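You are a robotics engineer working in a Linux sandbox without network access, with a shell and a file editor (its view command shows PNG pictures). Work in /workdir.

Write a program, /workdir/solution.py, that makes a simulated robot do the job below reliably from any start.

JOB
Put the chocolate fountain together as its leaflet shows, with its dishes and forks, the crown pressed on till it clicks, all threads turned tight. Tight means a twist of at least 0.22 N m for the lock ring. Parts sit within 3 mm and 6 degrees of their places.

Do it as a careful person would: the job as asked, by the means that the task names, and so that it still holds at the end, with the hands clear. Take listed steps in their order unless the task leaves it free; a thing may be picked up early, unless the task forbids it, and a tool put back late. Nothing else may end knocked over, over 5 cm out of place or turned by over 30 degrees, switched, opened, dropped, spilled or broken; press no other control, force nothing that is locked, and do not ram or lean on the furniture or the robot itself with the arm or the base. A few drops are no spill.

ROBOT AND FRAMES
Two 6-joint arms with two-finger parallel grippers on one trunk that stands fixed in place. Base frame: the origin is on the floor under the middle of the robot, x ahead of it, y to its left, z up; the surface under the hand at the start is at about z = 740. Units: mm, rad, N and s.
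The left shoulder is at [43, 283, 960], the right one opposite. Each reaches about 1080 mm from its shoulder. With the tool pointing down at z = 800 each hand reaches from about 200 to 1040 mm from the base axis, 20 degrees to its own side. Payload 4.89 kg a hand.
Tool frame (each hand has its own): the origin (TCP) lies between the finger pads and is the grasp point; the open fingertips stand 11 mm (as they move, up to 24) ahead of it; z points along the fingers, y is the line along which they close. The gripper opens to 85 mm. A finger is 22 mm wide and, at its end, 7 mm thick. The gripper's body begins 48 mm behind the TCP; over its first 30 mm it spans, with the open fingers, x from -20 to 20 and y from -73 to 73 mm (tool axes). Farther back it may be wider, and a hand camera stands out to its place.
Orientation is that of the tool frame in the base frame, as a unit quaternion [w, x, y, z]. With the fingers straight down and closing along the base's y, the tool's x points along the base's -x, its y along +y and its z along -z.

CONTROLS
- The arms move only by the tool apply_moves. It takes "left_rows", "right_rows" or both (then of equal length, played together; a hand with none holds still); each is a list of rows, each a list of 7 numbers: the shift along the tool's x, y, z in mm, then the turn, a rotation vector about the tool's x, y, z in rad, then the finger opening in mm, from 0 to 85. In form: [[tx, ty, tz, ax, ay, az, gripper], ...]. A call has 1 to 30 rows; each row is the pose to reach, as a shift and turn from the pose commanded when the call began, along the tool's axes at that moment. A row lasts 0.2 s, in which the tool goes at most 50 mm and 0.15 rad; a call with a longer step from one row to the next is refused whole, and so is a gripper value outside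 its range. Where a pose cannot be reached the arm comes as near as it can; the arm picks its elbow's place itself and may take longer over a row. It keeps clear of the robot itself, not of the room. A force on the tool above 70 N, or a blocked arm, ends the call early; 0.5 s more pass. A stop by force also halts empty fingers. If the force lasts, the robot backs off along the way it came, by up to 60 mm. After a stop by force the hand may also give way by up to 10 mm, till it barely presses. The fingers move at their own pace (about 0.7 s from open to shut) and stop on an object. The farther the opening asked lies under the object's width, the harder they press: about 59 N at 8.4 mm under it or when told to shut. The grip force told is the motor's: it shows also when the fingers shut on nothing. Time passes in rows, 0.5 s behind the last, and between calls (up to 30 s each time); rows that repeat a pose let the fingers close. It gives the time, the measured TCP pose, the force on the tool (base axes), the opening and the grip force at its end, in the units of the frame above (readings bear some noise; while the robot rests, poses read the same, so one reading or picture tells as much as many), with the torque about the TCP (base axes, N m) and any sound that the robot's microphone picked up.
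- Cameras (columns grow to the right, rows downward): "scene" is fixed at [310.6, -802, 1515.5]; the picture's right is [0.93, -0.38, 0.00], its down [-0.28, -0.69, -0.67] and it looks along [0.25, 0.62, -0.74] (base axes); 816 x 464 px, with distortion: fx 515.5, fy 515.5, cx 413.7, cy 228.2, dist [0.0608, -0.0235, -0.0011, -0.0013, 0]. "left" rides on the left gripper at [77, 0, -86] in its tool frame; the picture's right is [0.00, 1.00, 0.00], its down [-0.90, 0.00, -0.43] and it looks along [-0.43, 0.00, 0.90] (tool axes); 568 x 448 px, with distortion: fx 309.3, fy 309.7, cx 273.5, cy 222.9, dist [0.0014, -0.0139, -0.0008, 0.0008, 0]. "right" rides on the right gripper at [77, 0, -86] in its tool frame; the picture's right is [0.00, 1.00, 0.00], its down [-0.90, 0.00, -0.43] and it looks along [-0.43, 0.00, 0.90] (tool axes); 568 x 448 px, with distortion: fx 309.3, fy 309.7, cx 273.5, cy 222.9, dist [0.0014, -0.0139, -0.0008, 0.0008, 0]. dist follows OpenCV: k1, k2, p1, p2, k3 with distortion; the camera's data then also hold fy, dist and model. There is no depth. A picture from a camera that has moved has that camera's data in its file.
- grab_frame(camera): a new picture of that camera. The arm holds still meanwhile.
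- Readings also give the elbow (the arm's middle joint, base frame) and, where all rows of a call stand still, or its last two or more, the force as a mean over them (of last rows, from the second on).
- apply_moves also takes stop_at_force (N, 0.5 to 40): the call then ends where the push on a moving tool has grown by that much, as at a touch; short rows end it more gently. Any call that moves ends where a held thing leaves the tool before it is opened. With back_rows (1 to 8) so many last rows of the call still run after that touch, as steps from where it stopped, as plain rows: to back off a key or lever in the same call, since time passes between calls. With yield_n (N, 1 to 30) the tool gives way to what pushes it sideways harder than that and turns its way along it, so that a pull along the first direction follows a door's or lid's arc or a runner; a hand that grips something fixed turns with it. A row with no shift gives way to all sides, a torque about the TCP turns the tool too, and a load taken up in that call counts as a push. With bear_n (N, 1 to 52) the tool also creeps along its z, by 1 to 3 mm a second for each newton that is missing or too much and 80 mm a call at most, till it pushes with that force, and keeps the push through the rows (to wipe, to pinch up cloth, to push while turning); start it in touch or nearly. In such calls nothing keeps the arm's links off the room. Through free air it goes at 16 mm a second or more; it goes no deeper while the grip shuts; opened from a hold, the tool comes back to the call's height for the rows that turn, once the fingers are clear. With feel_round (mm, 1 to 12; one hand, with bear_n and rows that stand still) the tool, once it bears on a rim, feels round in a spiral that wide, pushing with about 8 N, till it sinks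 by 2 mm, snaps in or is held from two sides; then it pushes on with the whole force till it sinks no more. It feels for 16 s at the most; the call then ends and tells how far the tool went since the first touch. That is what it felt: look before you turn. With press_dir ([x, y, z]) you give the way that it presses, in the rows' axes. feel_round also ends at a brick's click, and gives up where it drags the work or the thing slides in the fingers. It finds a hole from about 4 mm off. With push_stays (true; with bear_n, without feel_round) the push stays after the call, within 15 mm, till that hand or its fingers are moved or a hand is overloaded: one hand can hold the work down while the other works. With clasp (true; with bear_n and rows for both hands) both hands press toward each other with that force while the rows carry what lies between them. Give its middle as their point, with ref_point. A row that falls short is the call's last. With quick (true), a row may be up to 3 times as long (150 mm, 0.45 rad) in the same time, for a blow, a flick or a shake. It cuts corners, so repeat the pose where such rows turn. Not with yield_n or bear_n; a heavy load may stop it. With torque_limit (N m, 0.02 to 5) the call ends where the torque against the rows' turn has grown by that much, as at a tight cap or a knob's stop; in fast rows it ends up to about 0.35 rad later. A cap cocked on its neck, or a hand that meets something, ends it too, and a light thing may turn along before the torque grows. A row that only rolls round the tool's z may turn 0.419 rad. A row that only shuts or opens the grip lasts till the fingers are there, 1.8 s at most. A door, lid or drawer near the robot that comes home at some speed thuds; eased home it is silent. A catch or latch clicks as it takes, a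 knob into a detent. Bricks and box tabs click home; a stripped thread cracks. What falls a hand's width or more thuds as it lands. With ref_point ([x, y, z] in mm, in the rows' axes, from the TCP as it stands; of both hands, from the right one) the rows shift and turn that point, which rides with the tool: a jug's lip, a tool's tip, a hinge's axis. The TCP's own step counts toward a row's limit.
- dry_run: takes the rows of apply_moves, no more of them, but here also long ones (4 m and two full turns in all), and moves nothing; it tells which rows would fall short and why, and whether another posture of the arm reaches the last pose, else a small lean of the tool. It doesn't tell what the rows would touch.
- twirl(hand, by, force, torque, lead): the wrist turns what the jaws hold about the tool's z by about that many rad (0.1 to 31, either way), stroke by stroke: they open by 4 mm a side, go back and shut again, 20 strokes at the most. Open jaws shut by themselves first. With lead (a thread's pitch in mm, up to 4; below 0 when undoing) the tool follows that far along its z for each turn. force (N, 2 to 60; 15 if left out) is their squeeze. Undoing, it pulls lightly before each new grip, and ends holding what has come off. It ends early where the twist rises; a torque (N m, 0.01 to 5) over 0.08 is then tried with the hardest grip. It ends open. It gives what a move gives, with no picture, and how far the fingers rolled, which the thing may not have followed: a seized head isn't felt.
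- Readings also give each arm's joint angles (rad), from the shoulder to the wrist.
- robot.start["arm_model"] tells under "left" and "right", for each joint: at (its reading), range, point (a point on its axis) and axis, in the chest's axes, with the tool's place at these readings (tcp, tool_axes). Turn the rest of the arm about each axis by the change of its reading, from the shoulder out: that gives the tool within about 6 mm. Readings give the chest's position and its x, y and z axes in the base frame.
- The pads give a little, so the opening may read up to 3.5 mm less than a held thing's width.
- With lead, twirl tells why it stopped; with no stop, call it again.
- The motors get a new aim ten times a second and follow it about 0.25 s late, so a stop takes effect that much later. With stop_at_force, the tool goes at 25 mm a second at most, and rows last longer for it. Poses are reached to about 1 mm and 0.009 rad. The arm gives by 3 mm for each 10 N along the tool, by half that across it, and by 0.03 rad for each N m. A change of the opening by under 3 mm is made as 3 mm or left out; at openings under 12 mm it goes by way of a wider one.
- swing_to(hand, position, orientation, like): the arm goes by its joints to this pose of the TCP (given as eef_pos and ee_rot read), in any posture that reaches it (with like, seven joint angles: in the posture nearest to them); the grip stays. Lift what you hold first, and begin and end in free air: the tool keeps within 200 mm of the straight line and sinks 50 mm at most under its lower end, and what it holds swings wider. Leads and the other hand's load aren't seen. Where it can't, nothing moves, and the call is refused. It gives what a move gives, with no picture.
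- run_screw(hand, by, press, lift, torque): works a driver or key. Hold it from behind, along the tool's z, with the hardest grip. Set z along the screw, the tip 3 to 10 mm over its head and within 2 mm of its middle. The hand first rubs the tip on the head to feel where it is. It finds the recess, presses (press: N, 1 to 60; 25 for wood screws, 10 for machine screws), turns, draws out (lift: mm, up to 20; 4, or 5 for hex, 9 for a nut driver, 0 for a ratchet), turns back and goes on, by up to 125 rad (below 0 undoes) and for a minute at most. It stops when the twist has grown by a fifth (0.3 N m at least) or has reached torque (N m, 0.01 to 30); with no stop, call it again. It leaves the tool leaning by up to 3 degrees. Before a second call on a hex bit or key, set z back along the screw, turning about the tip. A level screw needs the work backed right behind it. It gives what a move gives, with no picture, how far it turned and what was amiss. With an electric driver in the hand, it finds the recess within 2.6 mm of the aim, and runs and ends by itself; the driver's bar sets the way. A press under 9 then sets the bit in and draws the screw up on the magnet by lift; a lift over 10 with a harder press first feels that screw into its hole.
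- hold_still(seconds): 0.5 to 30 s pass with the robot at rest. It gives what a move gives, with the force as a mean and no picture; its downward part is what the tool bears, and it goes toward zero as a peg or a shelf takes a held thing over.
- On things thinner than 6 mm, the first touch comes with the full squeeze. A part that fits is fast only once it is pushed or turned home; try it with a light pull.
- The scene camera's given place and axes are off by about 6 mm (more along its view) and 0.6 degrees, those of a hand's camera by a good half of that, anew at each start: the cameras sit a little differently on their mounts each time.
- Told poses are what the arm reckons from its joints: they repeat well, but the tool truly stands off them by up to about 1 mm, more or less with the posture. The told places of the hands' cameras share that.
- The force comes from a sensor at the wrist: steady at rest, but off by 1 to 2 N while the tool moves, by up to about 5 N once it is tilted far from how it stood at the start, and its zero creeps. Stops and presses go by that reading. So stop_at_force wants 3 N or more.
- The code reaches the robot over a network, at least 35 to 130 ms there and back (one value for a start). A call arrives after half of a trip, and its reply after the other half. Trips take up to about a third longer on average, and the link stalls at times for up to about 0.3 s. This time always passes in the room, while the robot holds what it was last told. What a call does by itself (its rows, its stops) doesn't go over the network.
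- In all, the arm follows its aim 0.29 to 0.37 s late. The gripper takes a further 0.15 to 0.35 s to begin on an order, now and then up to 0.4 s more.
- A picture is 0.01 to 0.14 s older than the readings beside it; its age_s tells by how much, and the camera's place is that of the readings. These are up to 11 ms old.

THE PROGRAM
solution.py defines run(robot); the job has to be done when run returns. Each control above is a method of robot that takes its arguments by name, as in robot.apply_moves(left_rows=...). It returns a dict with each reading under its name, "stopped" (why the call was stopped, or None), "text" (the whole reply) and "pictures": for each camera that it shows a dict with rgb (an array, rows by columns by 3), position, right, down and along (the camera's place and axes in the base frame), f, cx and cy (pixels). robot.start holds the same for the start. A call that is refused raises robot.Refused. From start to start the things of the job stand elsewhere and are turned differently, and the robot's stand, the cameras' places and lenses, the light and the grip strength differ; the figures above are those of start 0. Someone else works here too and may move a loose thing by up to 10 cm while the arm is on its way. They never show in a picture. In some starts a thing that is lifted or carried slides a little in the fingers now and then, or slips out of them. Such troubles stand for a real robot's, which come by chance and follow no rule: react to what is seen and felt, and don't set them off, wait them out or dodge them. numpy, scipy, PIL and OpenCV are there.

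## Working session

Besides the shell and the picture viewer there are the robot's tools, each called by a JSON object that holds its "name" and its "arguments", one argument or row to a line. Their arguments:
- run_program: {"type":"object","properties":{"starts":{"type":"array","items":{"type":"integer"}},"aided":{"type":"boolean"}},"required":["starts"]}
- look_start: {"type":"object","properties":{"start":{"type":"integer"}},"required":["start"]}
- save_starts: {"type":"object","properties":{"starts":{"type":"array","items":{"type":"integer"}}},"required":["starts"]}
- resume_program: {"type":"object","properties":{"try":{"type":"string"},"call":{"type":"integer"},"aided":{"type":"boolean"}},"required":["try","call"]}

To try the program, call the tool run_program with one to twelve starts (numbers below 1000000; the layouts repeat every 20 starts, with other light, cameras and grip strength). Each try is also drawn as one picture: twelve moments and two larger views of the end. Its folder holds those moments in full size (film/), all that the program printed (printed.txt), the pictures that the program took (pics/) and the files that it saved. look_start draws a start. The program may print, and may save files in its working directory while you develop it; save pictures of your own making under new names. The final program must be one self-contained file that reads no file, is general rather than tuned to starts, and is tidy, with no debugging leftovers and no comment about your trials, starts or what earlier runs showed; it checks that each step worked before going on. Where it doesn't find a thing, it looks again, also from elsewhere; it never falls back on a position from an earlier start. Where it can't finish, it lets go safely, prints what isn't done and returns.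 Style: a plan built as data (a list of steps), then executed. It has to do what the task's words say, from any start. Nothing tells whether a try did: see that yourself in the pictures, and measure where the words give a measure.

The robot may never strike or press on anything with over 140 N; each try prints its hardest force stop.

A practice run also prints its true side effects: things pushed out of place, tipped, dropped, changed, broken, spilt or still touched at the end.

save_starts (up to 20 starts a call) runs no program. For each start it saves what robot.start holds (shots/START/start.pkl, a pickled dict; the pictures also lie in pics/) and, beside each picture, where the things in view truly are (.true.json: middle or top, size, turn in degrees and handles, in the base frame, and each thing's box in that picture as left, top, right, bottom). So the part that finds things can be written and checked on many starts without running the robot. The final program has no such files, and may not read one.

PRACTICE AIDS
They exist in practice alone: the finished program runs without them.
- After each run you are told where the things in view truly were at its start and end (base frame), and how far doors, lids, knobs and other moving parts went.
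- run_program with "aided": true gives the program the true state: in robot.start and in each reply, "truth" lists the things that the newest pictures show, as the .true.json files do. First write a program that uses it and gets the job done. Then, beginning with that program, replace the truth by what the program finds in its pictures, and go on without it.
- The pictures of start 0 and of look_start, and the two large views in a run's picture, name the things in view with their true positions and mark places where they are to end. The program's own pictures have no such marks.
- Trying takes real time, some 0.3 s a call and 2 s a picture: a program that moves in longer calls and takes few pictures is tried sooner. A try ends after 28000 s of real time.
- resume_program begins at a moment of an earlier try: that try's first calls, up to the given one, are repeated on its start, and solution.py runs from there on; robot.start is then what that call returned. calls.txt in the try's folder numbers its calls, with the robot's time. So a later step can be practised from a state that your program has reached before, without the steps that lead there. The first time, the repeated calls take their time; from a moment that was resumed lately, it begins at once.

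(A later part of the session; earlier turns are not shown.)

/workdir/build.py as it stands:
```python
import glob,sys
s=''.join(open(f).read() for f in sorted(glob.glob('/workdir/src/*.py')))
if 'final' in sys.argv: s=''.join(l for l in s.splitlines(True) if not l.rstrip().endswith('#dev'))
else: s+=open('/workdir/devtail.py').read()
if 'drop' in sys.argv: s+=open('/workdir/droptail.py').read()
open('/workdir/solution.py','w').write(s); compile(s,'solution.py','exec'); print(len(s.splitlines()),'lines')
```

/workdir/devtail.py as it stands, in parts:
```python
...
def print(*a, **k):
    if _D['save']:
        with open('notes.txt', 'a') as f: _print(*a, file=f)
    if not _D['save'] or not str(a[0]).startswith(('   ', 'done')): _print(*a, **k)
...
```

View /workdir/tmp/end026.png

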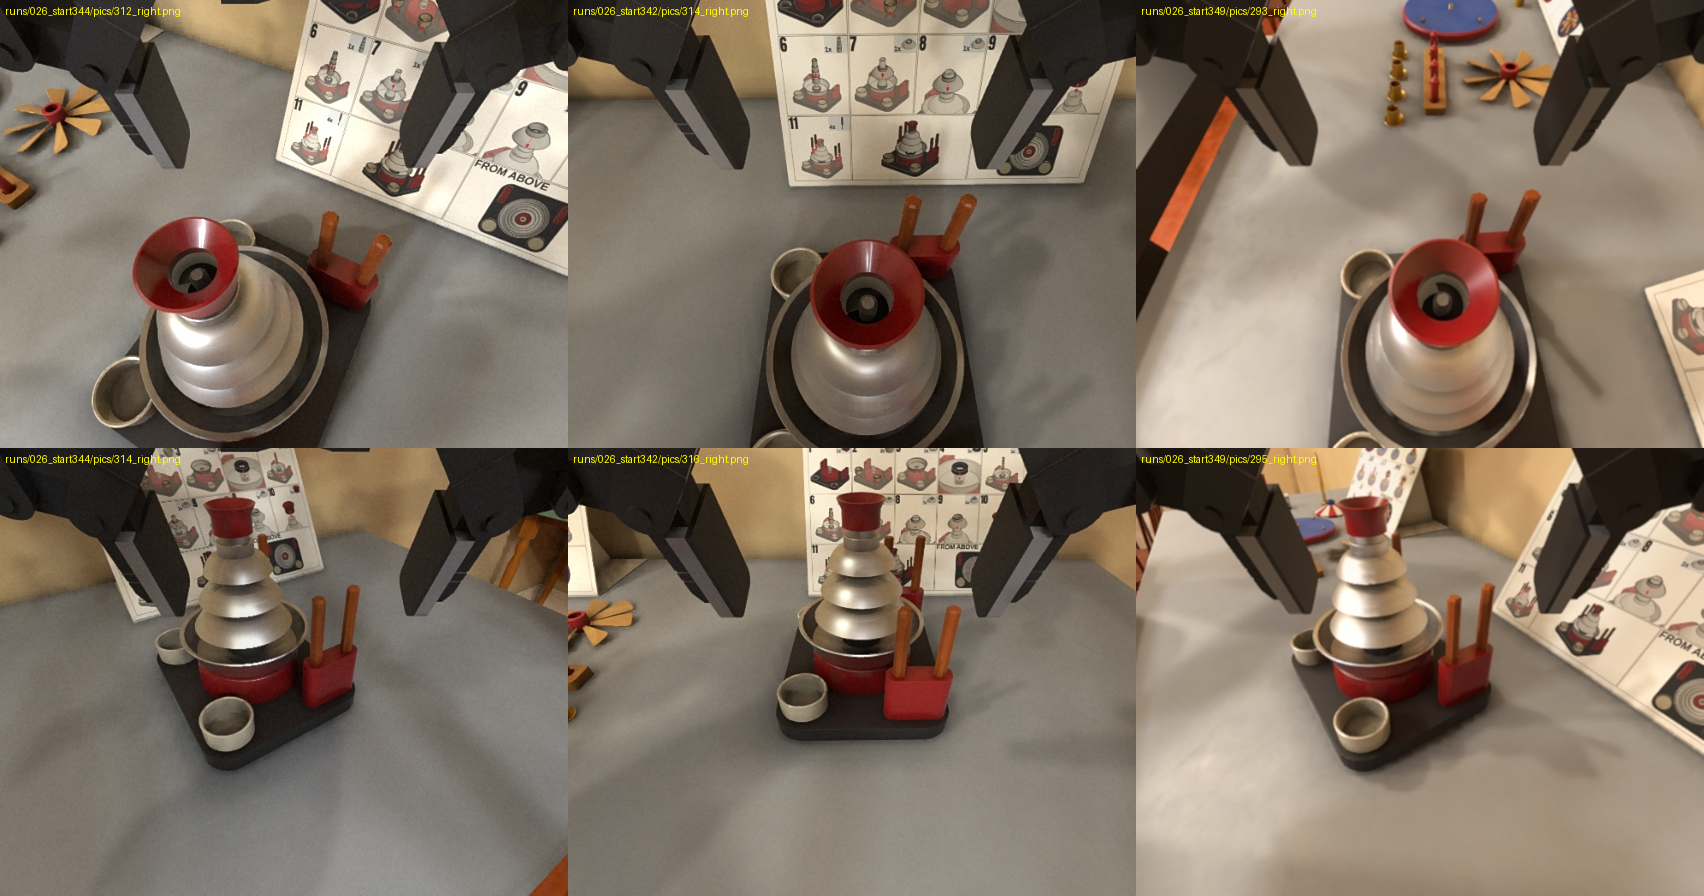

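```bash
cd /workdir; python3 - <<'E'
import glob,re
from PIL import Image, ImageDraw
ims=[]
for s in (344,342,349):
    calls=[l.split() for l in open(f'runs/026_start{s}/calls.txt')]
    last=max(i for i,c in enumerate(calls) if c[-1]=='twirl')
    k=sum(c[-1]=='grab_frame' for c in calls[:last])
    fs=[f for f in sorted(glob.glob(f'runs/026_start{s}/pics/*.png')) if not f.split('/')[-1].startswith('000')]
    print(s,len(fs),sum(c[-1]=='grab_frame' for c in calls),k)
    for f in (fs[k-1],fs[k]):
        im=Image.open(f).convert('RGB').rotate(180); ImageDraw.Draw(im).text((5,5),f,fill='yellow'); ims.append(im)
W,H=ims[0].size
out=Image.new('RGB',(W*3,H*2))
for i,im in enumerate(ims): out.paste(im,((i//2)*W,(i%2)*H))
out.save('tmp/ring026.png')
E
```

```text
344 83 83 38
342 83 83 38
349 79 79 34
```

View /workdir/tmp/ring026.png

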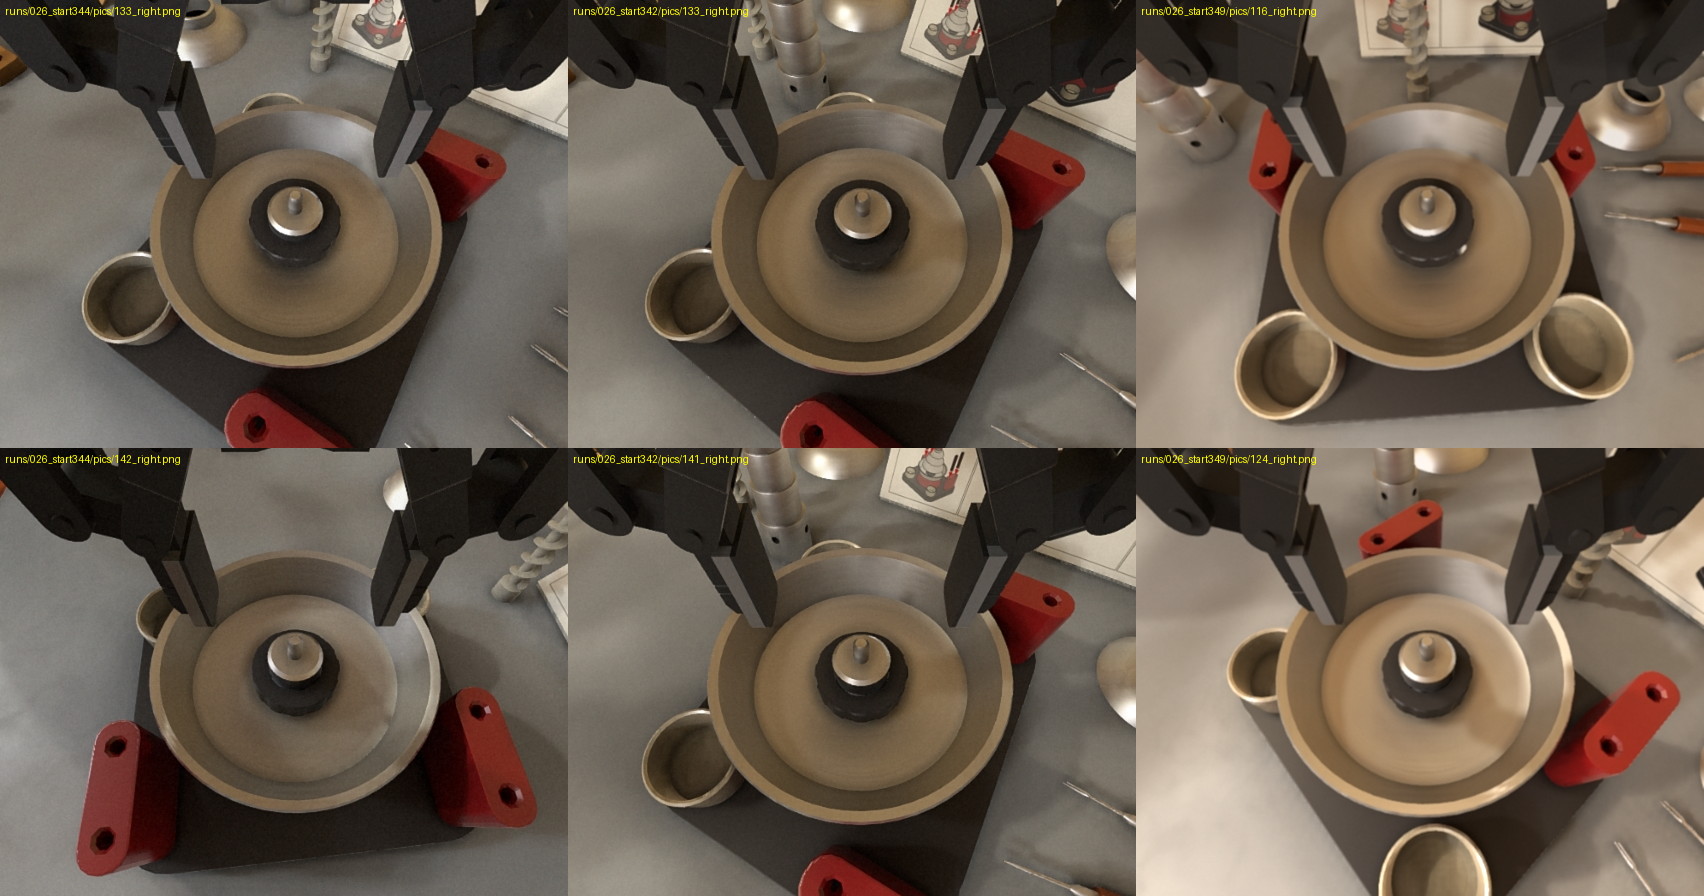

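{"name": "run_program", "arguments": {
  "starts": [350,351,352,353,354,355,356,357,358,359]
}}

```text
start 350: the program ran to its end; ended at 631 s after 257 calls; force stops 0; side effects: none; picture: runs/027_start350/film.png
truly, at the start (base frame, mm): fountain base middle [566.0, -103.0, 794.0], turned -89.0 degrees; dip dish middle [348.0, -206.0, 757.0], turned 18.0 degrees; dip dish middle [603.0, -481.0, 757.0], turned 175.0 degrees; steel basin middle [548.0, 113.0, 756.0], turned -87.0 degrees; plastic auger middle [671.0, 47.0, 797.0], turned -91.0 degrees; steel tower middle [724.0, -111.0, 806.0], turned -103.0 degrees; large tier middle [811.0, 108.0, 757.0], turned -21.0 degrees; medium tier middle [706.0, -317.0, 756.0], turned -81.0 degrees; small tier middle [708.0, -472.0, 755.0], turned -94.0 degrees; dipping fork middle [398.0, -343.0, 746.0], turned 165.0 degrees; dipping fork middle [504.0, -389.0, 746.0], turned 169.0 degrees; dipping fork middle [565.0, -365.0, 746.0], turned 179.0 degrees; dipping fork middle [612.0, -308.0, 746.0], turned -166.0 degrees; lock ring middle [498.0, -567.0, 747.0], turned 166.0 degrees; fountain crown middle [689.0, -608.0, 752.0], turned -41.0 degrees; short red candle middle [546.0, 266.0, 771.0], turned -90.0 degrees
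truly, at the end (base frame, mm): fountain base middle [566.0, -103.0, 794.0], turned -89.0 degrees; dip dish middle [500.0, -188.0, 773.0], turned 47.0 degrees; dip dish middle [495.0, -22.0, 773.0], turned 160.0 degrees; steel basin middle [565.0, -103.0, 818.0], turned -85.0 degrees; plastic auger middle [566.0, -103.0, 891.0], turned -91.0 degrees; steel tower middle [566.0, -104.0, 885.0], turned -103.0 degrees; large tier middle [566.0, -104.0, 858.0], turned -22.0 degrees; medium tier middle [566.0, -104.0, 889.0], turned -67.0 degrees; small tier middle [566.0, -104.0, 918.0], turned -94.0 degrees; dipping fork middle [606.0, -197.0, 834.0], turned 28.0 degrees; dipping fork middle [601.0, -9.0, 834.0], turned -28.0 degrees; dipping fork middle [648.0, -196.0, 834.0], turned 28.0 degrees; dipping fork middle [643.0, -7.0, 834.0], turned -17.0 degrees; fountain crown middle [566.0, -104.0, 953.0], turned -42.0 degrees
done: find the base and the parts
done: dish 1 into its well
done: dish 2 into its well
done: basin over the boss
done: lock ring onto the boss
done: lock ring turned tight
done: auger onto the drive pin
done: tower over the auger
done: large tier onto the tower
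done: medium tier onto the tower
done: small tier onto the tower
done: crown onto the tower
done: crown pressed till it clicks
done: fork 1 into its holder
done: fork 2 into its holder
done: fork 3 into its holder
done: fork 4 into its holder
done: all looked over
done: hands clear

start 351: the program ran to its end; ended at 783 s after 350 calls; force stops 0; side effects: none; picture: runs/027_start351/film.png
truly, at the start (base frame, mm): fountain base middle [601.0, -105.0, 794.0], turned -178.0 degrees; dip dish middle [750.0, -604.0, 757.0], turned 176.0 degrees; dip dish middle [474.0, -341.0, 757.0], turned -161.0 degrees; steel basin middle [604.0, 137.0, 756.0], turned -110.0 degrees; plastic auger middle [800.0, 17.0, 797.0], turned -104.0 degrees; steel tower middle [803.0, -128.0, 806.0], turned -119.0 degrees; large tier middle [803.0, 156.0, 757.0], turned 109.0 degrees; medium tier middle [801.0, -270.0, 756.0], turned -84.0 degrees; small tier middle [548.0, -548.0, 755.0], turned 140.0 degrees; dipping fork middle [547.0, -320.0, 746.0], turned 178.0 degrees; dipping fork middle [615.0, -327.0, 746.0], turned -175.0 degrees; dipping fork middle [661.0, -330.0, 746.0], turned -179.0 degrees; dipping fork middle [720.0, -340.0, 746.0], turned 177.0 degrees; lock ring middle [768.0, -475.0, 747.0], turned -17.0 degrees; fountain crown middle [865.0, -471.0, 752.0], turned -33.0 degrees; candle cup middle [578.0, 283.0, 753.0], turned 0.0 degrees
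truly, at the end (base frame, mm): fountain base middle [600.0, -105.0, 794.0], turned -178.0 degrees; dip dish middle [515.0, -40.0, 773.0], turned 176.0 degrees; dip dish middle [681.0, -34.0, 773.0], turned -116.0 degrees; steel basin middle [600.0, -104.0, 818.0], turned -105.0 degrees; plastic auger middle [600.0, -105.0, 891.0], turned -134.0 degrees; steel tower middle [600.0, -105.0, 885.0], turned -119.0 degrees; large tier middle [600.0, -106.0, 858.0], turned 114.0 degrees; medium tier middle [600.0, -105.0, 889.0], turned -84.0 degrees; small tier middle [600.0, -105.0, 918.0], turned 140.0 degrees; dipping fork middle [697.0, -183.0, 834.0], turned 42.0 degrees; dipping fork middle [507.0, -146.0, 834.0], turned -27.0 degrees; dipping fork middle [508.0, -188.0, 834.0], turned -15.0 degrees; dipping fork middle [695.0, -140.0, 834.0], turned -109.0 degrees; lock ring middle [600.0, -105.0, 812.0], turned -9.0 degrees; fountain crown middle [600.0, -105.0, 954.0], turned -32.0 degrees
done: find the base and the parts
done: dish 1 into its well
done: dish 2 into its well
done: basin over the boss
done: lock ring onto the boss
done: lock ring turned tight
  the auger does not go onto its seat
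done: auger onto the drive pin
done: tower over the auger
done: large tier onto the tower
done: medium tier onto the tower
done: small tier onto the tower
done: crown onto the tower
done: crown pressed till it clicks
done: fork 1 into its holder
done: fork 2 into its holder
done: fork 3 into its holder
  the fork does not go onto its seat
done: fork 4 into its holder
done: all looked over
done: hands clear

start 352: the program ran to its end; ended at 629 s after 263 calls; force stops 0; side effects: none; picture: runs/027_start352/film.png
truly, at the start (base frame, mm): fountain base middle [688.0, 32.0, 794.0], turned -80.0 degrees; dip dish middle [634.0, -479.0, 757.0], turned 97.0 degrees; dip dish middle [701.0, -393.0, 757.0], turned 25.0 degrees; steel basin middle [720.0, 272.0, 756.0], turned -89.0 degrees; plastic auger middle [856.0, 191.0, 797.0], turned -87.0 degrees; steel tower middle [844.0, 254.0, 806.0], turned -106.0 degrees; large tier middle [964.0, 271.0, 757.0], turned -21.0 degrees; medium tier middle [812.0, -413.0, 756.0], turned -16.0 degrees; small tier middle [876.0, -8.0, 755.0], turned 78.0 degrees; dipping fork middle [627.0, -250.0, 746.0], turned 172.0 degrees; dipping fork middle [669.0, -244.0, 746.0], turned -179.0 degrees; dipping fork middle [845.0, -141.0, 746.0], turned 175.0 degrees; dipping fork middle [731.0, -232.0, 746.0], turned 165.0 degrees; lock ring middle [557.0, -157.0, 747.0], turned -129.0 degrees; fountain crown middle [972.0, -367.0, 752.0], turned -158.0 degrees; short red candle middle [696.0, 416.0, 771.0], turned -90.0 degrees
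truly, at the end (base frame, mm): fountain base middle [688.0, 32.0, 794.0], turned -80.0 degrees; dip dish middle [635.0, -61.0, 773.0], turned 126.0 degrees; dip dish middle [606.0, 102.0, 773.0], turned 14.0 degrees; steel basin middle [687.0, 32.0, 818.0], turned -91.0 degrees; plastic auger middle [687.0, 32.0, 891.0], turned -87.0 degrees; steel tower middle [687.0, 32.0, 885.0], turned -106.0 degrees; large tier middle [687.0, 32.0, 858.0], turned -21.0 degrees; medium tier middle [687.0, 32.0, 889.0], turned -8.0 degrees; small tier middle [687.0, 32.0, 918.0], turned 78.0 degrees; dipping fork middle [708.0, 132.0, 834.0], turned -25.0 degrees; dipping fork middle [783.0, -47.0, 834.0], turned 29.0 degrees; dipping fork middle [749.0, 139.0, 834.0], turned -22.0 degrees; dipping fork middle [741.0, -54.0, 834.0], turned 43.0 degrees; lock ring middle [688.0, 32.0, 812.0], turned -140.0 degrees; fountain crown middle [687.0, 32.0, 953.0], turned -158.0 degrees
done: find the base and the parts
done: dish 1 into its well
done: dish 2 into its well
done: basin over the boss
done: lock ring onto the boss
done: lock ring turned tight
done: auger onto the drive pin
done: tower over the auger
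done: large tier onto the tower
done: medium tier onto the tower
done: small tier onto the tower
done: crown onto the tower
done: crown pressed till it clicks
done: fork 1 into its holder
done: fork 2 into its holder
done: fork 3 into its holder
done: fork 4 into its holder
done: all looked over
done: hands clear

start 353: the program ran to its end; ended at 478 s after 173 calls; force stops 0; side effects: none; picture: runs/027_start353/film.png
truly, at the start (base frame, mm): fountain base middle [484.0, 77.0, 794.0], turned -16.0 degrees; dip dish middle [740.0, 13.0, 757.0], turned -174.0 degrees; dip dish middle [482.0, -369.0, 757.0], turned -72.0 degrees; steel basin middle [547.0, 313.0, 756.0], turned -89.0 degrees; plastic auger middle [678.0, 272.0, 797.0], turned -66.0 degrees; steel tower middle [671.0, 337.0, 806.0], turned -17.0 degrees; large tier middle [884.0, 292.0, 757.0], turned -7.0 degrees; medium tier middle [718.0, -179.0, 756.0], turned -177.0 degrees; small tier middle [719.0, -424.0, 755.0], turned -100.0 degrees; dipping fork middle [415.0, -153.0, 746.0], turned -173.0 degrees; dipping fork middle [539.0, -197.0, 746.0], turned -180.0 degrees; dipping fork middle [576.0, -161.0, 746.0], turned -173.0 degrees; dipping fork middle [620.0, -169.0, 746.0], turned -174.0 degrees; lock ring middle [616.0, -285.0, 747.0], turned -155.0 degrees; fountain crown middle [767.0, -319.0, 752.0], turned -26.0 degrees; short red candle middle [546.0, 466.0, 771.0], turned -90.0 degrees
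truly, at the end (base frame, mm): fountain base middle [483.0, 77.0, 794.0], turned -16.0 degrees; dip dish middle [544.0, -12.0, 773.0], turned -99.0 degrees; dip dish middle [385.0, 35.0, 773.0], turned -42.0 degrees; steel basin middle [483.0, 76.0, 818.0], turned -90.0 degrees; plastic auger middle [678.0, 272.0, 797.0], turned -66.0 degrees; steel tower middle [671.0, 337.0, 806.0], turned -17.0 degrees; large tier middle [884.0, 292.0, 757.0], turned -7.0 degrees; medium tier middle [718.0, -179.0, 756.0], turned -177.0 degrees; small tier middle [719.0, -424.0, 755.0], turned -100.0 degrees; dipping fork middle [415.0, -153.0, 746.0], turned -173.0 degrees; dipping fork middle [539.0, -197.0, 746.0], turned -180.0 degrees; dipping fork middle [576.0, -161.0, 746.0], turned -173.0 degrees; dipping fork middle [620.0, -169.0, 746.0], turned -174.0 degrees; lock ring middle [616.0, -285.0, 747.0], turned -155.0 degrees; fountain crown middle [767.0, -319.0, 752.0], turned -26.0 degrees
done: find the base and the parts
done: dish 1 into its well
done: dish 2 into its well
  the basin is not on its seat
Stopped: the basin is nowhere to be seen. Not done: basin over the boss; lock ring onto the boss; lock ring turned tight; auger onto the drive pin; tower over the auger; large tier onto the tower; medium tier onto the tower; small tier onto the tower; crown onto the tower; crown pressed till it clicks; fork 1 into its holder; fork 2 into its holder; fork 3 into its holder; fork 4 into its holder; all looked over

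start 354: the program ran to its end; ended at 683 s after 281 calls; force stops 0; side effects: none; picture: runs/027_start354/film.png
truly, at the start (base frame, mm): fountain base middle [651.0, 13.0, 794.0], turned -98.0 degrees; dip dish middle [804.0, -302.0, 757.0], turned -73.0 degrees; dip dish middle [586.0, -454.0, 757.0], turned -30.0 degrees; steel basin middle [601.0, 248.0, 756.0], turned -89.0 degrees; plastic auger middle [758.0, 231.0, 797.0], turned -52.0 degrees; steel tower middle [839.0, 211.0, 806.0], turned 39.0 degrees; large tier middle [866.0, 318.0, 757.0], turned -90.0 degrees; medium tier middle [402.0, -171.0, 756.0], turned 22.0 degrees; small tier middle [810.0, -186.0, 755.0], turned -16.0 degrees; dipping fork middle [524.0, -207.0, 746.0], turned 154.0 degrees; dipping fork middle [621.0, -215.0, 746.0], turned 167.0 degrees; dipping fork middle [679.0, -221.0, 746.0], turned 178.0 degrees; dipping fork middle [728.0, -217.0, 746.0], turned 169.0 degrees; lock ring middle [773.0, -410.0, 747.0], turned -80.0 degrees; fountain crown middle [908.0, -380.0, 752.0], turned -16.0 degrees; candle cup middle [578.0, 383.0, 753.0], turned 0.0 degrees
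truly, at the end (base frame, mm): fountain base middle [649.0, 12.0, 794.0], turned -99.0 degrees; dip dish middle [569.0, -58.0, 773.0], turned -43.0 degrees; dip dish middle [594.0, 105.0, 773.0], turned -61.0 degrees; steel basin middle [649.0, 13.0, 818.0], turned -91.0 degrees; plastic auger middle [648.0, 13.0, 891.0], turned -52.0 degrees; steel tower middle [649.0, 13.0, 885.0], turned 24.0 degrees; large tier middle [649.0, 12.0, 858.0], turned -90.0 degrees; medium tier middle [649.0, 12.0, 889.0], turned 36.0 degrees; small tier middle [649.0, 13.0, 918.0], turned -16.0 degrees; dipping fork middle [743.0, 93.0, 834.0], turned -43.0 degrees; dipping fork middle [701.0, 99.0, 834.0], turned -45.0 degrees; dipping fork middle [671.0, -87.0, 834.0], turned 27.0 degrees; dipping fork middle [713.0, -93.0, 834.0], turned 17.0 degrees; lock ring middle [649.0, 12.0, 812.0], turned -76.0 degrees; fountain crown middle [649.0, 13.0, 953.0], turned -16.0 degrees
done: find the base and the parts
done: dish 1 into its well
done: dish 2 into its well
done: basin over the boss
  the fountain is not where it was
done: lock ring onto the boss
done: lock ring turned tight
done: auger onto the drive pin
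done: tower over the auger
done: large tier onto the tower
done: medium tier onto the tower
done: small tier onto the tower
done: crown onto the tower
done: crown pressed till it clicks
done: fork 1 into its holder
done: fork 2 into its holder
done: fork 3 into its holder
done: fork 4 into its holder
done: all looked over
done: hands clear

start 355: the program ran to its end; ended at 614 s after 260 calls; force stops 0; side effects: none; picture: runs/027_start355/film.png
truly, at the start (base frame, mm): fountain base middle [455.0, 20.0, 794.0], turned 5.0 degrees; dip dish middle [458.0, -427.0, 757.0], turned -178.0 degrees; dip dish middle [629.0, -365.0, 757.0], turned 89.0 degrees; steel basin middle [528.0, 256.0, 756.0], turned -15.0 degrees; plastic auger middle [732.0, 190.0, 797.0], turned -61.0 degrees; steel tower middle [716.0, -7.0, 806.0], turned -44.0 degrees; large tier middle [840.0, 289.0, 757.0], turned 68.0 degrees; medium tier middle [710.0, -177.0, 756.0], turned -102.0 degrees; small tier middle [717.0, -294.0, 755.0], turned -89.0 degrees; dipping fork middle [466.0, -232.0, 746.0], turned -177.0 degrees; dipping fork middle [521.0, -242.0, 746.0], turned 179.0 degrees; dipping fork middle [576.0, -189.0, 746.0], turned -178.0 degrees; dipping fork middle [616.0, -197.0, 746.0], turned -172.0 degrees; lock ring middle [557.0, -455.0, 747.0], turned -135.0 degrees; fountain crown middle [907.0, -325.0, 752.0], turned -89.0 degrees; short red candle middle [546.0, 416.0, 771.0], turned -90.0 degrees
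truly, at the end (base frame, mm): fountain base middle [455.0, 20.0, 794.0], turned 4.0 degrees; dip dish middle [543.0, -43.0, 773.0], turned 152.0 degrees; dip dish middle [377.0, -55.0, 773.0], turned 149.0 degrees; steel basin middle [454.0, 19.0, 818.0], turned -15.0 degrees; plastic auger middle [454.0, 20.0, 891.0], turned -61.0 degrees; steel tower middle [455.0, 19.0, 885.0], turned -44.0 degrees; large tier middle [455.0, 19.0, 858.0], turned 73.0 degrees; medium tier middle [454.0, 19.0, 889.0], turned -73.0 degrees; small tier middle [455.0, 20.0, 918.0], turned -86.0 degrees; dipping fork middle [358.0, 50.0, 834.0], turned 62.0 degrees; dipping fork middle [355.0, 92.0, 834.0], turned 58.0 degrees; dipping fork middle [546.0, 64.0, 834.0], turned 120.0 degrees; dipping fork middle [542.0, 107.0, 834.0], turned -53.0 degrees; lock ring middle [455.0, 20.0, 812.0], turned -114.0 degrees; fountain crown middle [455.0, 19.0, 953.0], turned -88.0 degrees
done: find the base and the parts
done: dish 1 into its well
done: dish 2 into its well
done: basin over the boss
done: lock ring onto the boss
done: lock ring turned tight
done: auger onto the drive pin
done: tower over the auger
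done: large tier onto the tower
done: medium tier onto the tower
done: small tier onto the tower
done: crown onto the tower
done: crown pressed till it clicks
done: fork 1 into its holder
done: fork 2 into its holder
done: fork 3 into its holder
done: fork 4 into its holder
done: all looked over
done: hands clear

start 356: the program ran to its end; ended at 605 s after 259 calls; force stops 0; side effects: none; picture: runs/027_start356/film.png
truly, at the start (base frame, mm): fountain base middle [541.0, -75.0, 794.0], turned -92.0 degrees; dip dish middle [448.0, -425.0, 757.0], turned 79.0 degrees; dip dish middle [341.0, -173.0, 757.0], turned 143.0 degrees; steel basin middle [617.0, 175.0, 756.0], turned -96.0 degrees; plastic auger middle [735.0, 42.0, 797.0], turned -69.0 degrees; steel tower middle [740.0, -54.0, 806.0], turned 39.0 degrees; large tier middle [846.0, 188.0, 757.0], turned -88.0 degrees; medium tier middle [719.0, -307.0, 756.0], turned -86.0 degrees; small tier middle [656.0, -568.0, 755.0], turned 57.0 degrees; dipping fork middle [429.0, -309.0, 746.0], turned -162.0 degrees; dipping fork middle [496.0, -304.0, 746.0], turned 164.0 degrees; dipping fork middle [577.0, -285.0, 746.0], turned -172.0 degrees; dipping fork middle [631.0, -321.0, 746.0], turned 170.0 degrees; lock ring middle [616.0, -460.0, 747.0], turned 54.0 degrees; fountain crown middle [715.0, -430.0, 752.0], turned 119.0 degrees; short red candle middle [546.0, 316.0, 771.0], turned -90.0 degrees
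truly, at the end (base frame, mm): fountain base middle [541.0, -75.0, 794.0], turned -92.0 degrees; dip dish middle [475.0, 10.0, 773.0], turned 64.0 degrees; dip dish middle [470.0, -157.0, 773.0], turned 158.0 degrees; steel basin middle [541.0, -76.0, 818.0], turned -92.0 degrees; plastic auger middle [541.0, -76.0, 891.0], turned -70.0 degrees; steel tower middle [541.0, -75.0, 885.0], turned 40.0 degrees; large tier middle [540.0, -75.0, 858.0], turned -163.0 degrees; medium tier middle [541.0, -75.0, 889.0], turned -86.0 degrees; small tier middle [541.0, -75.0, 918.0], turned 57.0 degrees; dipping fork middle [576.0, -171.0, 834.0], turned 31.0 degrees; dipping fork middle [618.0, -172.0, 834.0], turned 28.0 degrees; dipping fork middle [581.0, 17.0, 834.0], turned -23.0 degrees; dipping fork middle [624.0, 17.0, 834.0], turned -42.0 degrees; lock ring middle [541.0, -75.0, 812.0], turned 95.0 degrees; fountain crown middle [541.0, -75.0, 953.0], turned 120.0 degrees
done: find the base and the parts
done: dish 1 into its well
done: dish 2 into its well
done: basin over the boss
done: lock ring onto the boss
done: lock ring turned tight
done: auger onto the drive pin
done: tower over the auger
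done: large tier onto the tower
done: medium tier onto the tower
done: small tier onto the tower
done: crown onto the tower
done: crown pressed till it clicks
done: fork 1 into its holder
done: fork 2 into its holder
done: fork 3 into its holder
done: fork 4 into its holder
done: all looked over
done: hands clear

start 357: the program ran to its end; ended at 798 s after 321 calls; force stops 0; side effects: none; picture: runs/027_start357/film.png
truly, at the start (base frame, mm): fountain base middle [457.0, 12.0, 794.0], turned -96.0 degrees; dip dish middle [610.0, -479.0, 757.0], turned 155.0 degrees; dip dish middle [435.0, -376.0, 757.0], turned -105.0 degrees; steel basin middle [603.0, 278.0, 756.0], turned -101.0 degrees; plastic auger middle [655.0, 86.0, 797.0], turned -70.0 degrees; steel tower middle [716.0, -51.0, 806.0], turned 177.0 degrees; large tier middle [848.0, 262.0, 757.0], turned -17.0 degrees; medium tier middle [738.0, -182.0, 756.0], turned -91.0 degrees; small tier middle [690.0, -293.0, 755.0], turned -98.0 degrees; dipping fork middle [391.0, -209.0, 746.0], turned 160.0 degrees; dipping fork middle [462.0, -221.0, 746.0], turned 178.0 degrees; dipping fork middle [498.0, -222.0, 746.0], turned -179.0 degrees; dipping fork middle [577.0, -254.0, 746.0], turned 168.0 degrees; lock ring middle [823.0, -377.0, 747.0], turned 42.0 degrees; fountain crown middle [766.0, -463.0, 752.0], turned -102.0 degrees; short red candle middle [546.0, 416.0, 771.0], turned -90.0 degrees
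truly, at the end (base frame, mm): fountain base middle [463.0, 89.0, 794.0], turned -97.0 degrees; dip dish middle [386.0, 14.0, 773.0], turned 95.0 degrees; dip dish middle [405.0, 180.0, 773.0], turned -136.0 degrees; steel basin middle [463.0, 90.0, 818.0], turned -54.0 degrees; steel tower middle [462.0, 89.0, 885.0], turned 178.0 degrees; large tier middle [463.0, 89.0, 858.0], turned -17.0 degrees; medium tier middle [463.0, 90.0, 889.0], turned -91.0 degrees; small tier middle [462.0, 90.0, 918.0], turned -99.0 degrees; dipping fork middle [489.0, -9.0, 834.0], turned 23.0 degrees; dipping fork middle [531.0, -14.0, 834.0], turned 15.0 degrees; dipping fork middle [553.0, 173.0, 834.0], turned -44.0 degrees; lock ring middle [463.0, 89.0, 812.0], turned 36.0 degrees; fountain crown middle [462.0, 89.0, 953.0], turned -100.0 degrees
done: find the base and the parts
  the arm fell short of its goal
  the fountain is not where it was
done: dish 1 into its well
  the dish has to be set down and taken anew
done: dish 2 into its well
done: basin over the boss
done: lock ring onto the boss
done: lock ring turned tight
done: auger onto the drive pin
done: tower over the auger
done: large tier onto the tower
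done: medium tier onto the tower
done: small tier onto the tower
done: crown onto the tower
done: crown pressed till it clicks
done: fork 1 into its holder
done: fork 2 into its holder
done: fork 3 into its holder
done: fork 4 into its holder
done: all looked over
done: hands clear

start 358: the program ran to its end; ended at 678 s after 283 calls; force stops 0; side effects: none; picture: runs/027_start358/film.png
truly, at the start (base frame, mm): fountain base middle [618.0, 16.0, 794.0], turned -99.0 degrees; dip dish middle [536.0, -346.0, 757.0], turned 126.0 degrees; dip dish middle [555.0, -457.0, 757.0], turned 18.0 degrees; steel basin middle [539.0, 257.0, 756.0], turned 2.0 degrees; plastic auger middle [729.0, 222.0, 797.0], turned -59.0 degrees; steel tower middle [747.0, 308.0, 806.0], turned -165.0 degrees; large tier middle [857.0, 300.0, 757.0], turned 86.0 degrees; medium tier middle [744.0, -227.0, 756.0], turned -91.0 degrees; small tier middle [826.0, -347.0, 755.0], turned -60.0 degrees; dipping fork middle [473.0, -205.0, 746.0], turned 178.0 degrees; dipping fork middle [538.0, -209.0, 746.0], turned 161.0 degrees; dipping fork middle [606.0, -241.0, 746.0], turned -180.0 degrees; dipping fork middle [656.0, -248.0, 746.0], turned 171.0 degrees; lock ring middle [349.0, -156.0, 747.0], turned -158.0 degrees; fountain crown middle [720.0, -492.0, 752.0], turned 17.0 degrees; short red candle middle [596.0, 416.0, 771.0], turned -90.0 degrees
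truly, at the end (base frame, mm): fountain base middle [617.0, 16.0, 794.0], turned -99.0 degrees; dip dish middle [538.0, -55.0, 773.0], turned 156.0 degrees; dip dish middle [564.0, 108.0, 773.0], turned -12.0 degrees; steel basin middle [617.0, 15.0, 818.0], turned 2.0 degrees; plastic auger middle [617.0, 16.0, 891.0], turned -59.0 degrees; steel tower middle [618.0, 15.0, 885.0], turned -166.0 degrees; large tier middle [618.0, 15.0, 858.0], turned 42.0 degrees; medium tier middle [617.0, 15.0, 889.0], turned -91.0 degrees; small tier middle [618.0, 16.0, 918.0], turned -60.0 degrees; dipping fork middle [669.0, 103.0, 834.0], turned -33.0 degrees; dipping fork middle [712.0, 96.0, 834.0], turned 115.0 degrees; dipping fork middle [681.0, -90.0, 834.0], turned 14.0 degrees; dipping fork middle [640.0, -83.0, 834.0], turned 26.0 degrees; lock ring middle [617.0, 16.0, 812.0], turned -145.0 degrees; fountain crown middle [618.0, 15.0, 953.0], turned 17.0 degrees
done: find the base and the parts
done: dish 1 into its well
done: dish 2 into its well
done: basin over the boss
done: lock ring onto the boss
done: lock ring turned tight
done: auger onto the drive pin
done: tower over the auger
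done: large tier onto the tower
done: medium tier onto the tower
done: small tier onto the tower
done: crown onto the tower
done: crown pressed till it clicks
done: fork 1 into its holder
done: fork 2 into its holder
done: fork 3 into its holder
  the fork is not where it was
done: fork 4 into its holder
done: all looked over
done: hands clear

start 359: the program ran to its end; ended at 643 s after 265 calls; force stops 0; side effects: none; picture: runs/027_start359/film.png
truly, at the start (base frame, mm): fountain base middle [650.0, 30.0, 794.0], turned -89.0 degrees; dip dish middle [452.0, -112.0, 757.0], turned -6.0 degrees; dip dish middle [504.0, -441.0, 757.0], turned -130.0 degrees; steel basin middle [671.0, 250.0, 756.0], turned -84.0 degrees; plastic auger middle [855.0, 105.0, 797.0], turned -128.0 degrees; steel tower middle [814.0, -11.0, 806.0], turned -132.0 degrees; large tier middle [923.0, 250.0, 757.0], turned 100.0 degrees; medium tier middle [811.0, -154.0, 756.0], turned -90.0 degrees; small tier middle [937.0, -462.0, 755.0], turned -129.0 degrees; dipping fork middle [542.0, -218.0, 746.0], turned -154.0 degrees; dipping fork middle [618.0, -176.0, 746.0], turned 167.0 degrees; dipping fork middle [677.0, -174.0, 746.0], turned 173.0 degrees; dipping fork middle [728.0, -206.0, 746.0], turned -172.0 degrees; lock ring middle [669.0, -502.0, 747.0], turned 118.0 degrees; fountain crown middle [793.0, -273.0, 752.0], turned -44.0 degrees; short red candle middle [646.0, 416.0, 771.0], turned -90.0 degrees
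truly, at the end (base frame, mm): fountain base middle [650.0, 30.0, 794.0], turned -89.0 degrees; dip dish middle [584.0, -54.0, 773.0], turned -7.0 degrees; dip dish middle [581.0, 111.0, 773.0], turned -144.0 degrees; steel basin middle [650.0, 29.0, 818.0], turned -90.0 degrees; plastic auger middle [650.0, 30.0, 891.0], turned -128.0 degrees; steel tower middle [650.0, 29.0, 885.0], turned -132.0 degrees; large tier middle [650.0, 29.0, 858.0], turned 101.0 degrees; medium tier middle [650.0, 29.0, 889.0], turned -90.0 degrees; small tier middle [650.0, 29.0, 918.0], turned -124.0 degrees; dipping fork middle [731.0, -64.0, 834.0], turned 25.0 degrees; dipping fork middle [689.0, -64.0, 834.0], turned 30.0 degrees; dipping fork middle [686.0, 124.0, 834.0], turned -23.0 degrees; dipping fork middle [729.0, 125.0, 834.0], turned -24.0 degrees; lock ring middle [650.0, 30.0, 812.0], turned -133.0 degrees; fountain crown middle [650.0, 29.0, 953.0], turned -44.0 degrees
done: find the base and the parts
done: dish 1 into its well
done: dish 2 into its well
  the basin is not where it was
done: basin over the boss
done: lock ring onto the boss
done: lock ring turned tight
done: auger onto the drive pin
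done: tower over the auger
done: large tier onto the tower
done: medium tier onto the tower
done: small tier onto the tower
done: crown onto the tower
done: crown pressed till it clicks
done: fork 1 into its holder
done: fork 2 into its holder
done: fork 3 into its holder
done: fork 4 into its holder
done: all looked over
done: hands clear
```

```bash
cd /workdir; ls runs/027_start353/pics/*.png | sed -n 20,45p | tr '\n' ' '; sed -n 60,100p runs/027_start353/calls.txt | tr '\n' ';'; echo; sed -n 30,75p runs/027_start357/calls.txt | tr '\n' ';'; cat devtail.py; cat mont.py; cat rep.py
```

```text
runs/027_start353/pics/047_right.png runs/027_start353/pics/050_right.png runs/027_start353/pics/055_right.png runs/027_start353/pics/061_right.png runs/027_start353/pics/064_right.png runs/027_start353/pics/067_right.png runs/027_start353/pics/072_right.png runs/027_start353/pics/078_right.png runs/027_start353/pics/082_left.png runs/027_start353/pics/085_left.png runs/027_start353/pics/090_left.png runs/027_start353/pics/099_left.png runs/027_start353/pics/102_left.png runs/027_start353/pics/104_left.png runs/027_start353/pics/106_left.png runs/027_start353/pics/109_left.png runs/027_start353/pics/111_left.png runs/027_start353/pics/113_left.png runs/027_start353/pics/117_right.png runs/027_start353/pics/119_right.png runs/027_start353/pics/122_right.png runs/027_start353/pics/125_right.png runs/027_start353/pics/127_right.png runs/027_start353/pics/130_right.png runs/027_start353/pics/133_right.png runs/027_start353/pics/135_right.png 60 143.0 s apply_moves;61 144.8 s apply_moves;62 144.9 s grab_frame;63 149.3 s apply_moves;64 152.4 s apply_moves;65 152.5 s grab_frame;66 153.7 s apply_moves;67 156.9 s apply_moves;68 157.0 s grab_frame;69 159.0 s apply_moves;70 160.8 s apply_moves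;71 163.9 s apply_moves;72 164.0 s grab_frame;73 165.7 s apply_moves;74 168.5 s apply_moves;75 190.9 s apply_moves;76 191.9 s apply_moves;77 194.9 s apply_moves;78 196.9 s apply_moves;79 197.0 s grab_frame;80 201.9 s apply_moves;81 202.0 s grab_frame;82 206.2 s apply_moves;83 206.3 s grab_frame;84 208.0 s apply_moves;85 208.1 s grab_frame;86 212.9 s apply_moves;87 213.0 s grab_frame;88 216.6 s apply_moves;89 216.7 s grab_frame;90 221.4 s apply_moves;91 221.5 s grab_frame;92 256.7 s apply_moves;93 260.0 s apply_moves;94 260.1 s grab_frame;95 265.2 s apply_moves;96 265.3 s grab_frame;97 271.8 s apply_moves;98 271.9 s grab_frame;99 286.6 s apply_moves;100 286.8 s grab_frame;
30 54.2 s grab_frame;31 57.9 s apply_moves;32 58.0 s grab_frame;33 64.5 s apply_moves;34 64.6 s grab_frame;35 98.6 s apply_moves;36 98.7 s grab_frame;37 99.8 s apply_moves;38 102.8 s apply_moves;39 102.9 s grab_frame;40 105.5 s apply_moves;41 107.2 s apply_moves;42 113.4 s apply_moves;43 114.4 s apply_moves;44 115.4 s apply_moves;45 120.5 s apply_moves;46 121.5 s apply_moves;47 126.2 s apply_moves;48 127.8 s apply_moves;49 130.0 s apply_moves;50 132.4 s apply_moves;51 132.5 s grab_frame;52 136.8 s apply_moves;53 136.9 s grab_frame;54 144.5 s apply_moves;55 144.6 s grab_frame;56 145.8 s apply_moves;57 148.8 s apply_moves;58 148.9 s grab_frame;59 151.5 s apply_moves;60 153.2 s apply_moves;61 157.7 s apply_moves;62 158.7 s apply_moves;63 158.8 s grab_frame;64 161.7 s apply_moves;65 162.7 s apply_moves;66 162.8 s grab_frame;67 167.7 s apply_moves;68 167.8 s grab_frame;69 170.5 s apply_moves;70 170.6 s grab_frame;71 175.9 s apply_moves;72 181.0 s apply_moves;73 182.6 s apply_moves;74 184.7 s apply_moves;75 187.0 s apply_moves;

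# ======== development aids
import pickle, time as _time
np.set_printoptions(precision=1, suppress=True, linewidth=220, legacy='1.25')
_D = {'truth': None, 'n': 0, 'job': None, 'last': {}, 'clock': 0, 'log': [], 'save': True, 'keep': False}
_NAMES = {'dish': 'dip dish', 'basin': 'steel basin', 'auger': 'plastic auger', 'tower': 'steel tower', 'crown': 'fountain crown', 'fork': 'dipping fork'}
_print = print
def print(*a, **k):
    if _D['save']:
        with open('notes.txt', 'a') as f: _print(*a, file=f)
    if not _D['save'] or not str(a[0]).startswith(('   ', 'done')): _print(*a, **k)
def watch(job): _D['job'] = job
def said(arm, reply, options):
    _D['clock'] = reply['clock']
    extra = [l[:260] for l in reply['text'].split('\n') if l and not l.startswith(('left', 'right', 'chest', 'clock'))]
    extra = [e.replace("the commanded pose now lies on the row's line, as far along as the tool got", '') for e in extra]
    if extra: print('    said t=%.0f' % reply['clock'], arm.tool.p, 'w', arm.width, 'F', reply[arm.side + '_force'], extra)
def shot(arm, view, reply):
    _D['truth'] = reply.get('truth'); _D['n'] += 1; view.n = _D['n']
    job = _D['job']
    _D['log'].append(dict(n=view.n, side=arm.side, tool=(arm.tool.p, arm.tool.R), width=arm.width, mount=(arm.mount.pose.p, arm.mount.pose.R), truth=_D['truth'],
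        held=arm.held and (arm.held.shape.name, arm.held.pose.p, arm.held.pose.R), things=[(getattr(t.shape, 'name', 'base' if t.shape is BASE else 'leaflet'), t.pose.p, t.pose.R) for t in job.things]))
    pickle.dump(_D['log'], open('log.pkl', 'wb'))
    for thing in job.loose:
        t = _true(thing)
        if t and len([u for u in _D['truth'] if u['name'] == t['name']]) == thing.shape.count and length(thing.middle - t['centre']) > 6 and not getattr(thing, 'told', 0):
            thing.told = 1; print('    TRUTH elsewhere', t['name'], t['centre'], t['tilt'], 'believed', thing.middle, 'pic', view.n, 'tool', arm.tool.p)
def _true(thing):
    name = getattr(thing.shape, 'name', 'fountain base'); name = _NAMES.get(name, name)
    L = [t for t in _D['truth'] or [] if t['name'] == name]
    return min(L, key=lambda t: length(thing.middle - t['centre'])) if L else None
def note(*a, show=None, check=None):
    if check is not None and _true(check):
        t = _true(check); a += ('| err', check.middle - t['centre'], 'tilt', t['tilt'], round(np.degrees(check.pose.lean), 1))
    if show and _D['save']:
        v, things = show; sc = 1.0; im = v.rgb.astype(np.uint8).copy()
        for k, t in enumerate(things):
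            for p in v.project(v.edges_of(t, things)[0])[::3]: cv2.circle(im, tuple(np.round(p * 4).astype(int)), 2, (0, 255, 0) if k == 0 else (0, 160, 255), -1, cv2.LINE_AA, 2)
        cv2.imwrite('ov%03d_%s.jpg' % (v.n, a[0]), im[::-1, ::-1, ::-1]); a += ('#%d' % v.n,)
    print('   ', *a, flush=True)
import sys
from PIL import Image, ImageDraw
def mont(files,out,cols=3,scale=1.0,rot=False,crop=None):
    ims=[Image.open(f).convert('RGB') for f in files]
    if crop: ims=[i.crop(crop) for i in ims]
    if rot: ims=[i.rotate(180) for i in ims]
    ims=[i.resize((int(i.width*scale),int(i.height*scale)),Image.LANCZOS) for i in ims]
    w=max(i.width for i in ims);h=max(i.height for i in ims)
    W=Image.new('RGB',(w*cols,h*((len(ims)+cols-1)//cols)))
    for k,i in enumerate(ims):
        ImageDraw.Draw(i).text((3,3),files[k].split('/')[-1],fill=(255,255,0))
        W.paste(i,((k%cols)*w,(k//cols)*h))
    W.save(out)
if __name__=='__main__':
    mont(sys.argv[5:],sys.argv[1],int(sys.argv[2]),float(sys.argv[3]),sys.argv[4]=='r')
# replay helpers: views and states of an earlier run
from dev import *
import dev, pickle
KIND={p.name:p for p in PARTS}; KIND.update(base=BASE,leaflet=LEAFLET)
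class Run:
    def __init__(s,d):
        s.d=glob.glob('/workdir/runs/*'+d)[-1] if not d.startswith('/') else d; s.log=pickle.load(open(s.d+'/log.pkl','rb'))
        s.files=[f for f in sorted(glob.glob(s.d+'/pics/*.png'),key=lambda f:int(os.path.basename(f).split('_')[0])) if '/000_' not in f]
    def view(s,n,late=True):
        e=s.log[n-1]; c=picture(s.files[n-1]); m=Mount(Pose(*e['tool']).inverse()@told_pose(c))
        m.pose=Pose(*([x for x in s.log if x['side']==e['side']][-1] if late else e)['mount']); v=View(c,e['width'],m); v.n=n; dev._D['truth']=e['truth']; return v
    def things(s,n): return [Thing(KIND[k],Pose(p,R)) for k,p,R in s.log[n-1]['things']]
    def held(s,n):
        h=s.log[n-1]['held']; return h and Thing(KIND[h[0]],Pose(h[1],h[2]))
```

View /workdir/runs/027_start357/film.png

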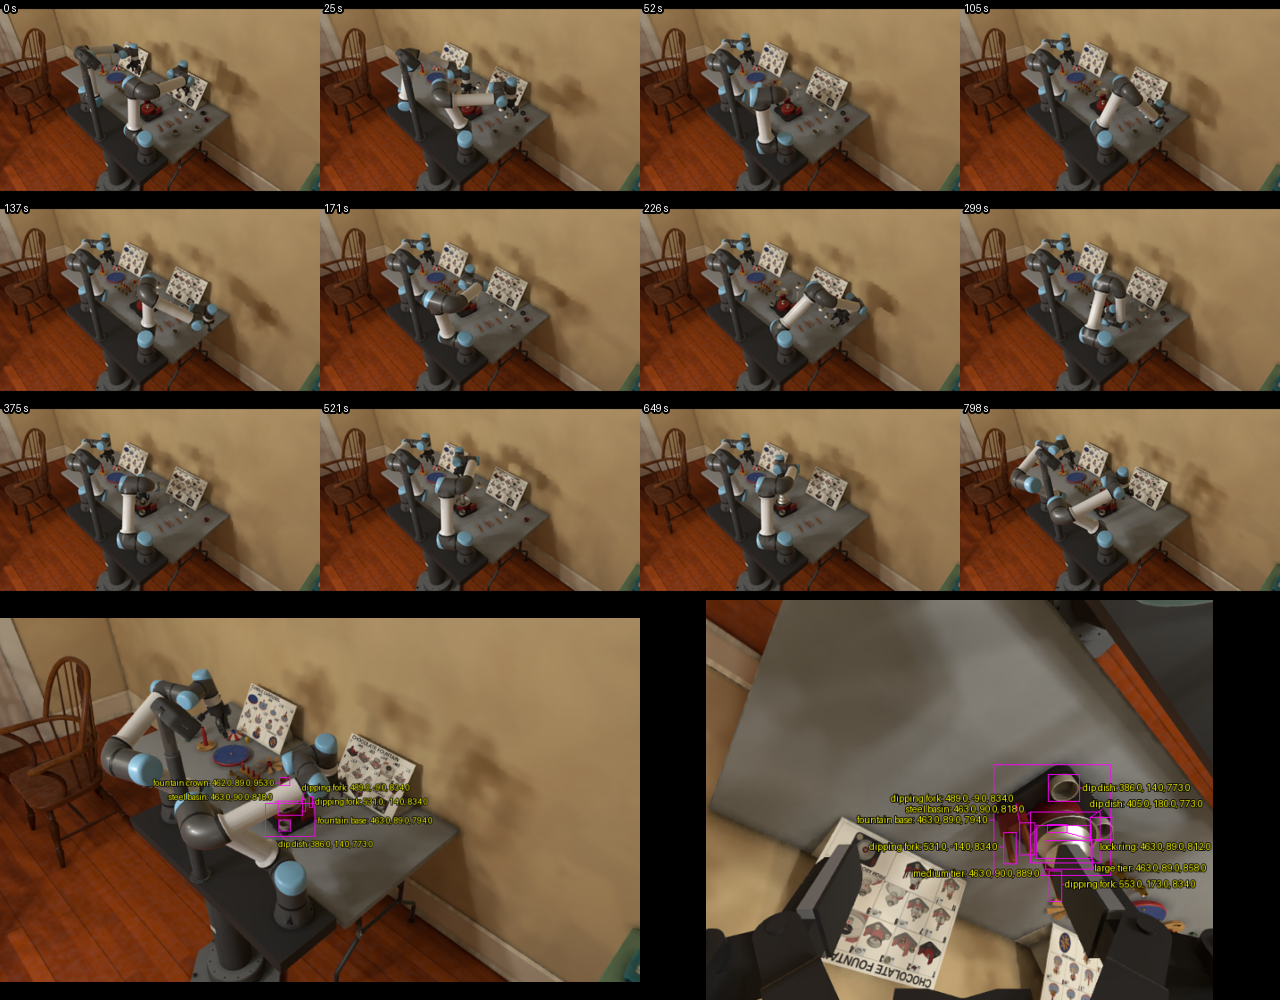

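```bash
cd /workdir; python3 build.py; python3 mont.py tmp/m.png 3 1 r runs/027_start353/pics/{090,099,102,104,106,109}_left.png
```

```text
1857 lines
```

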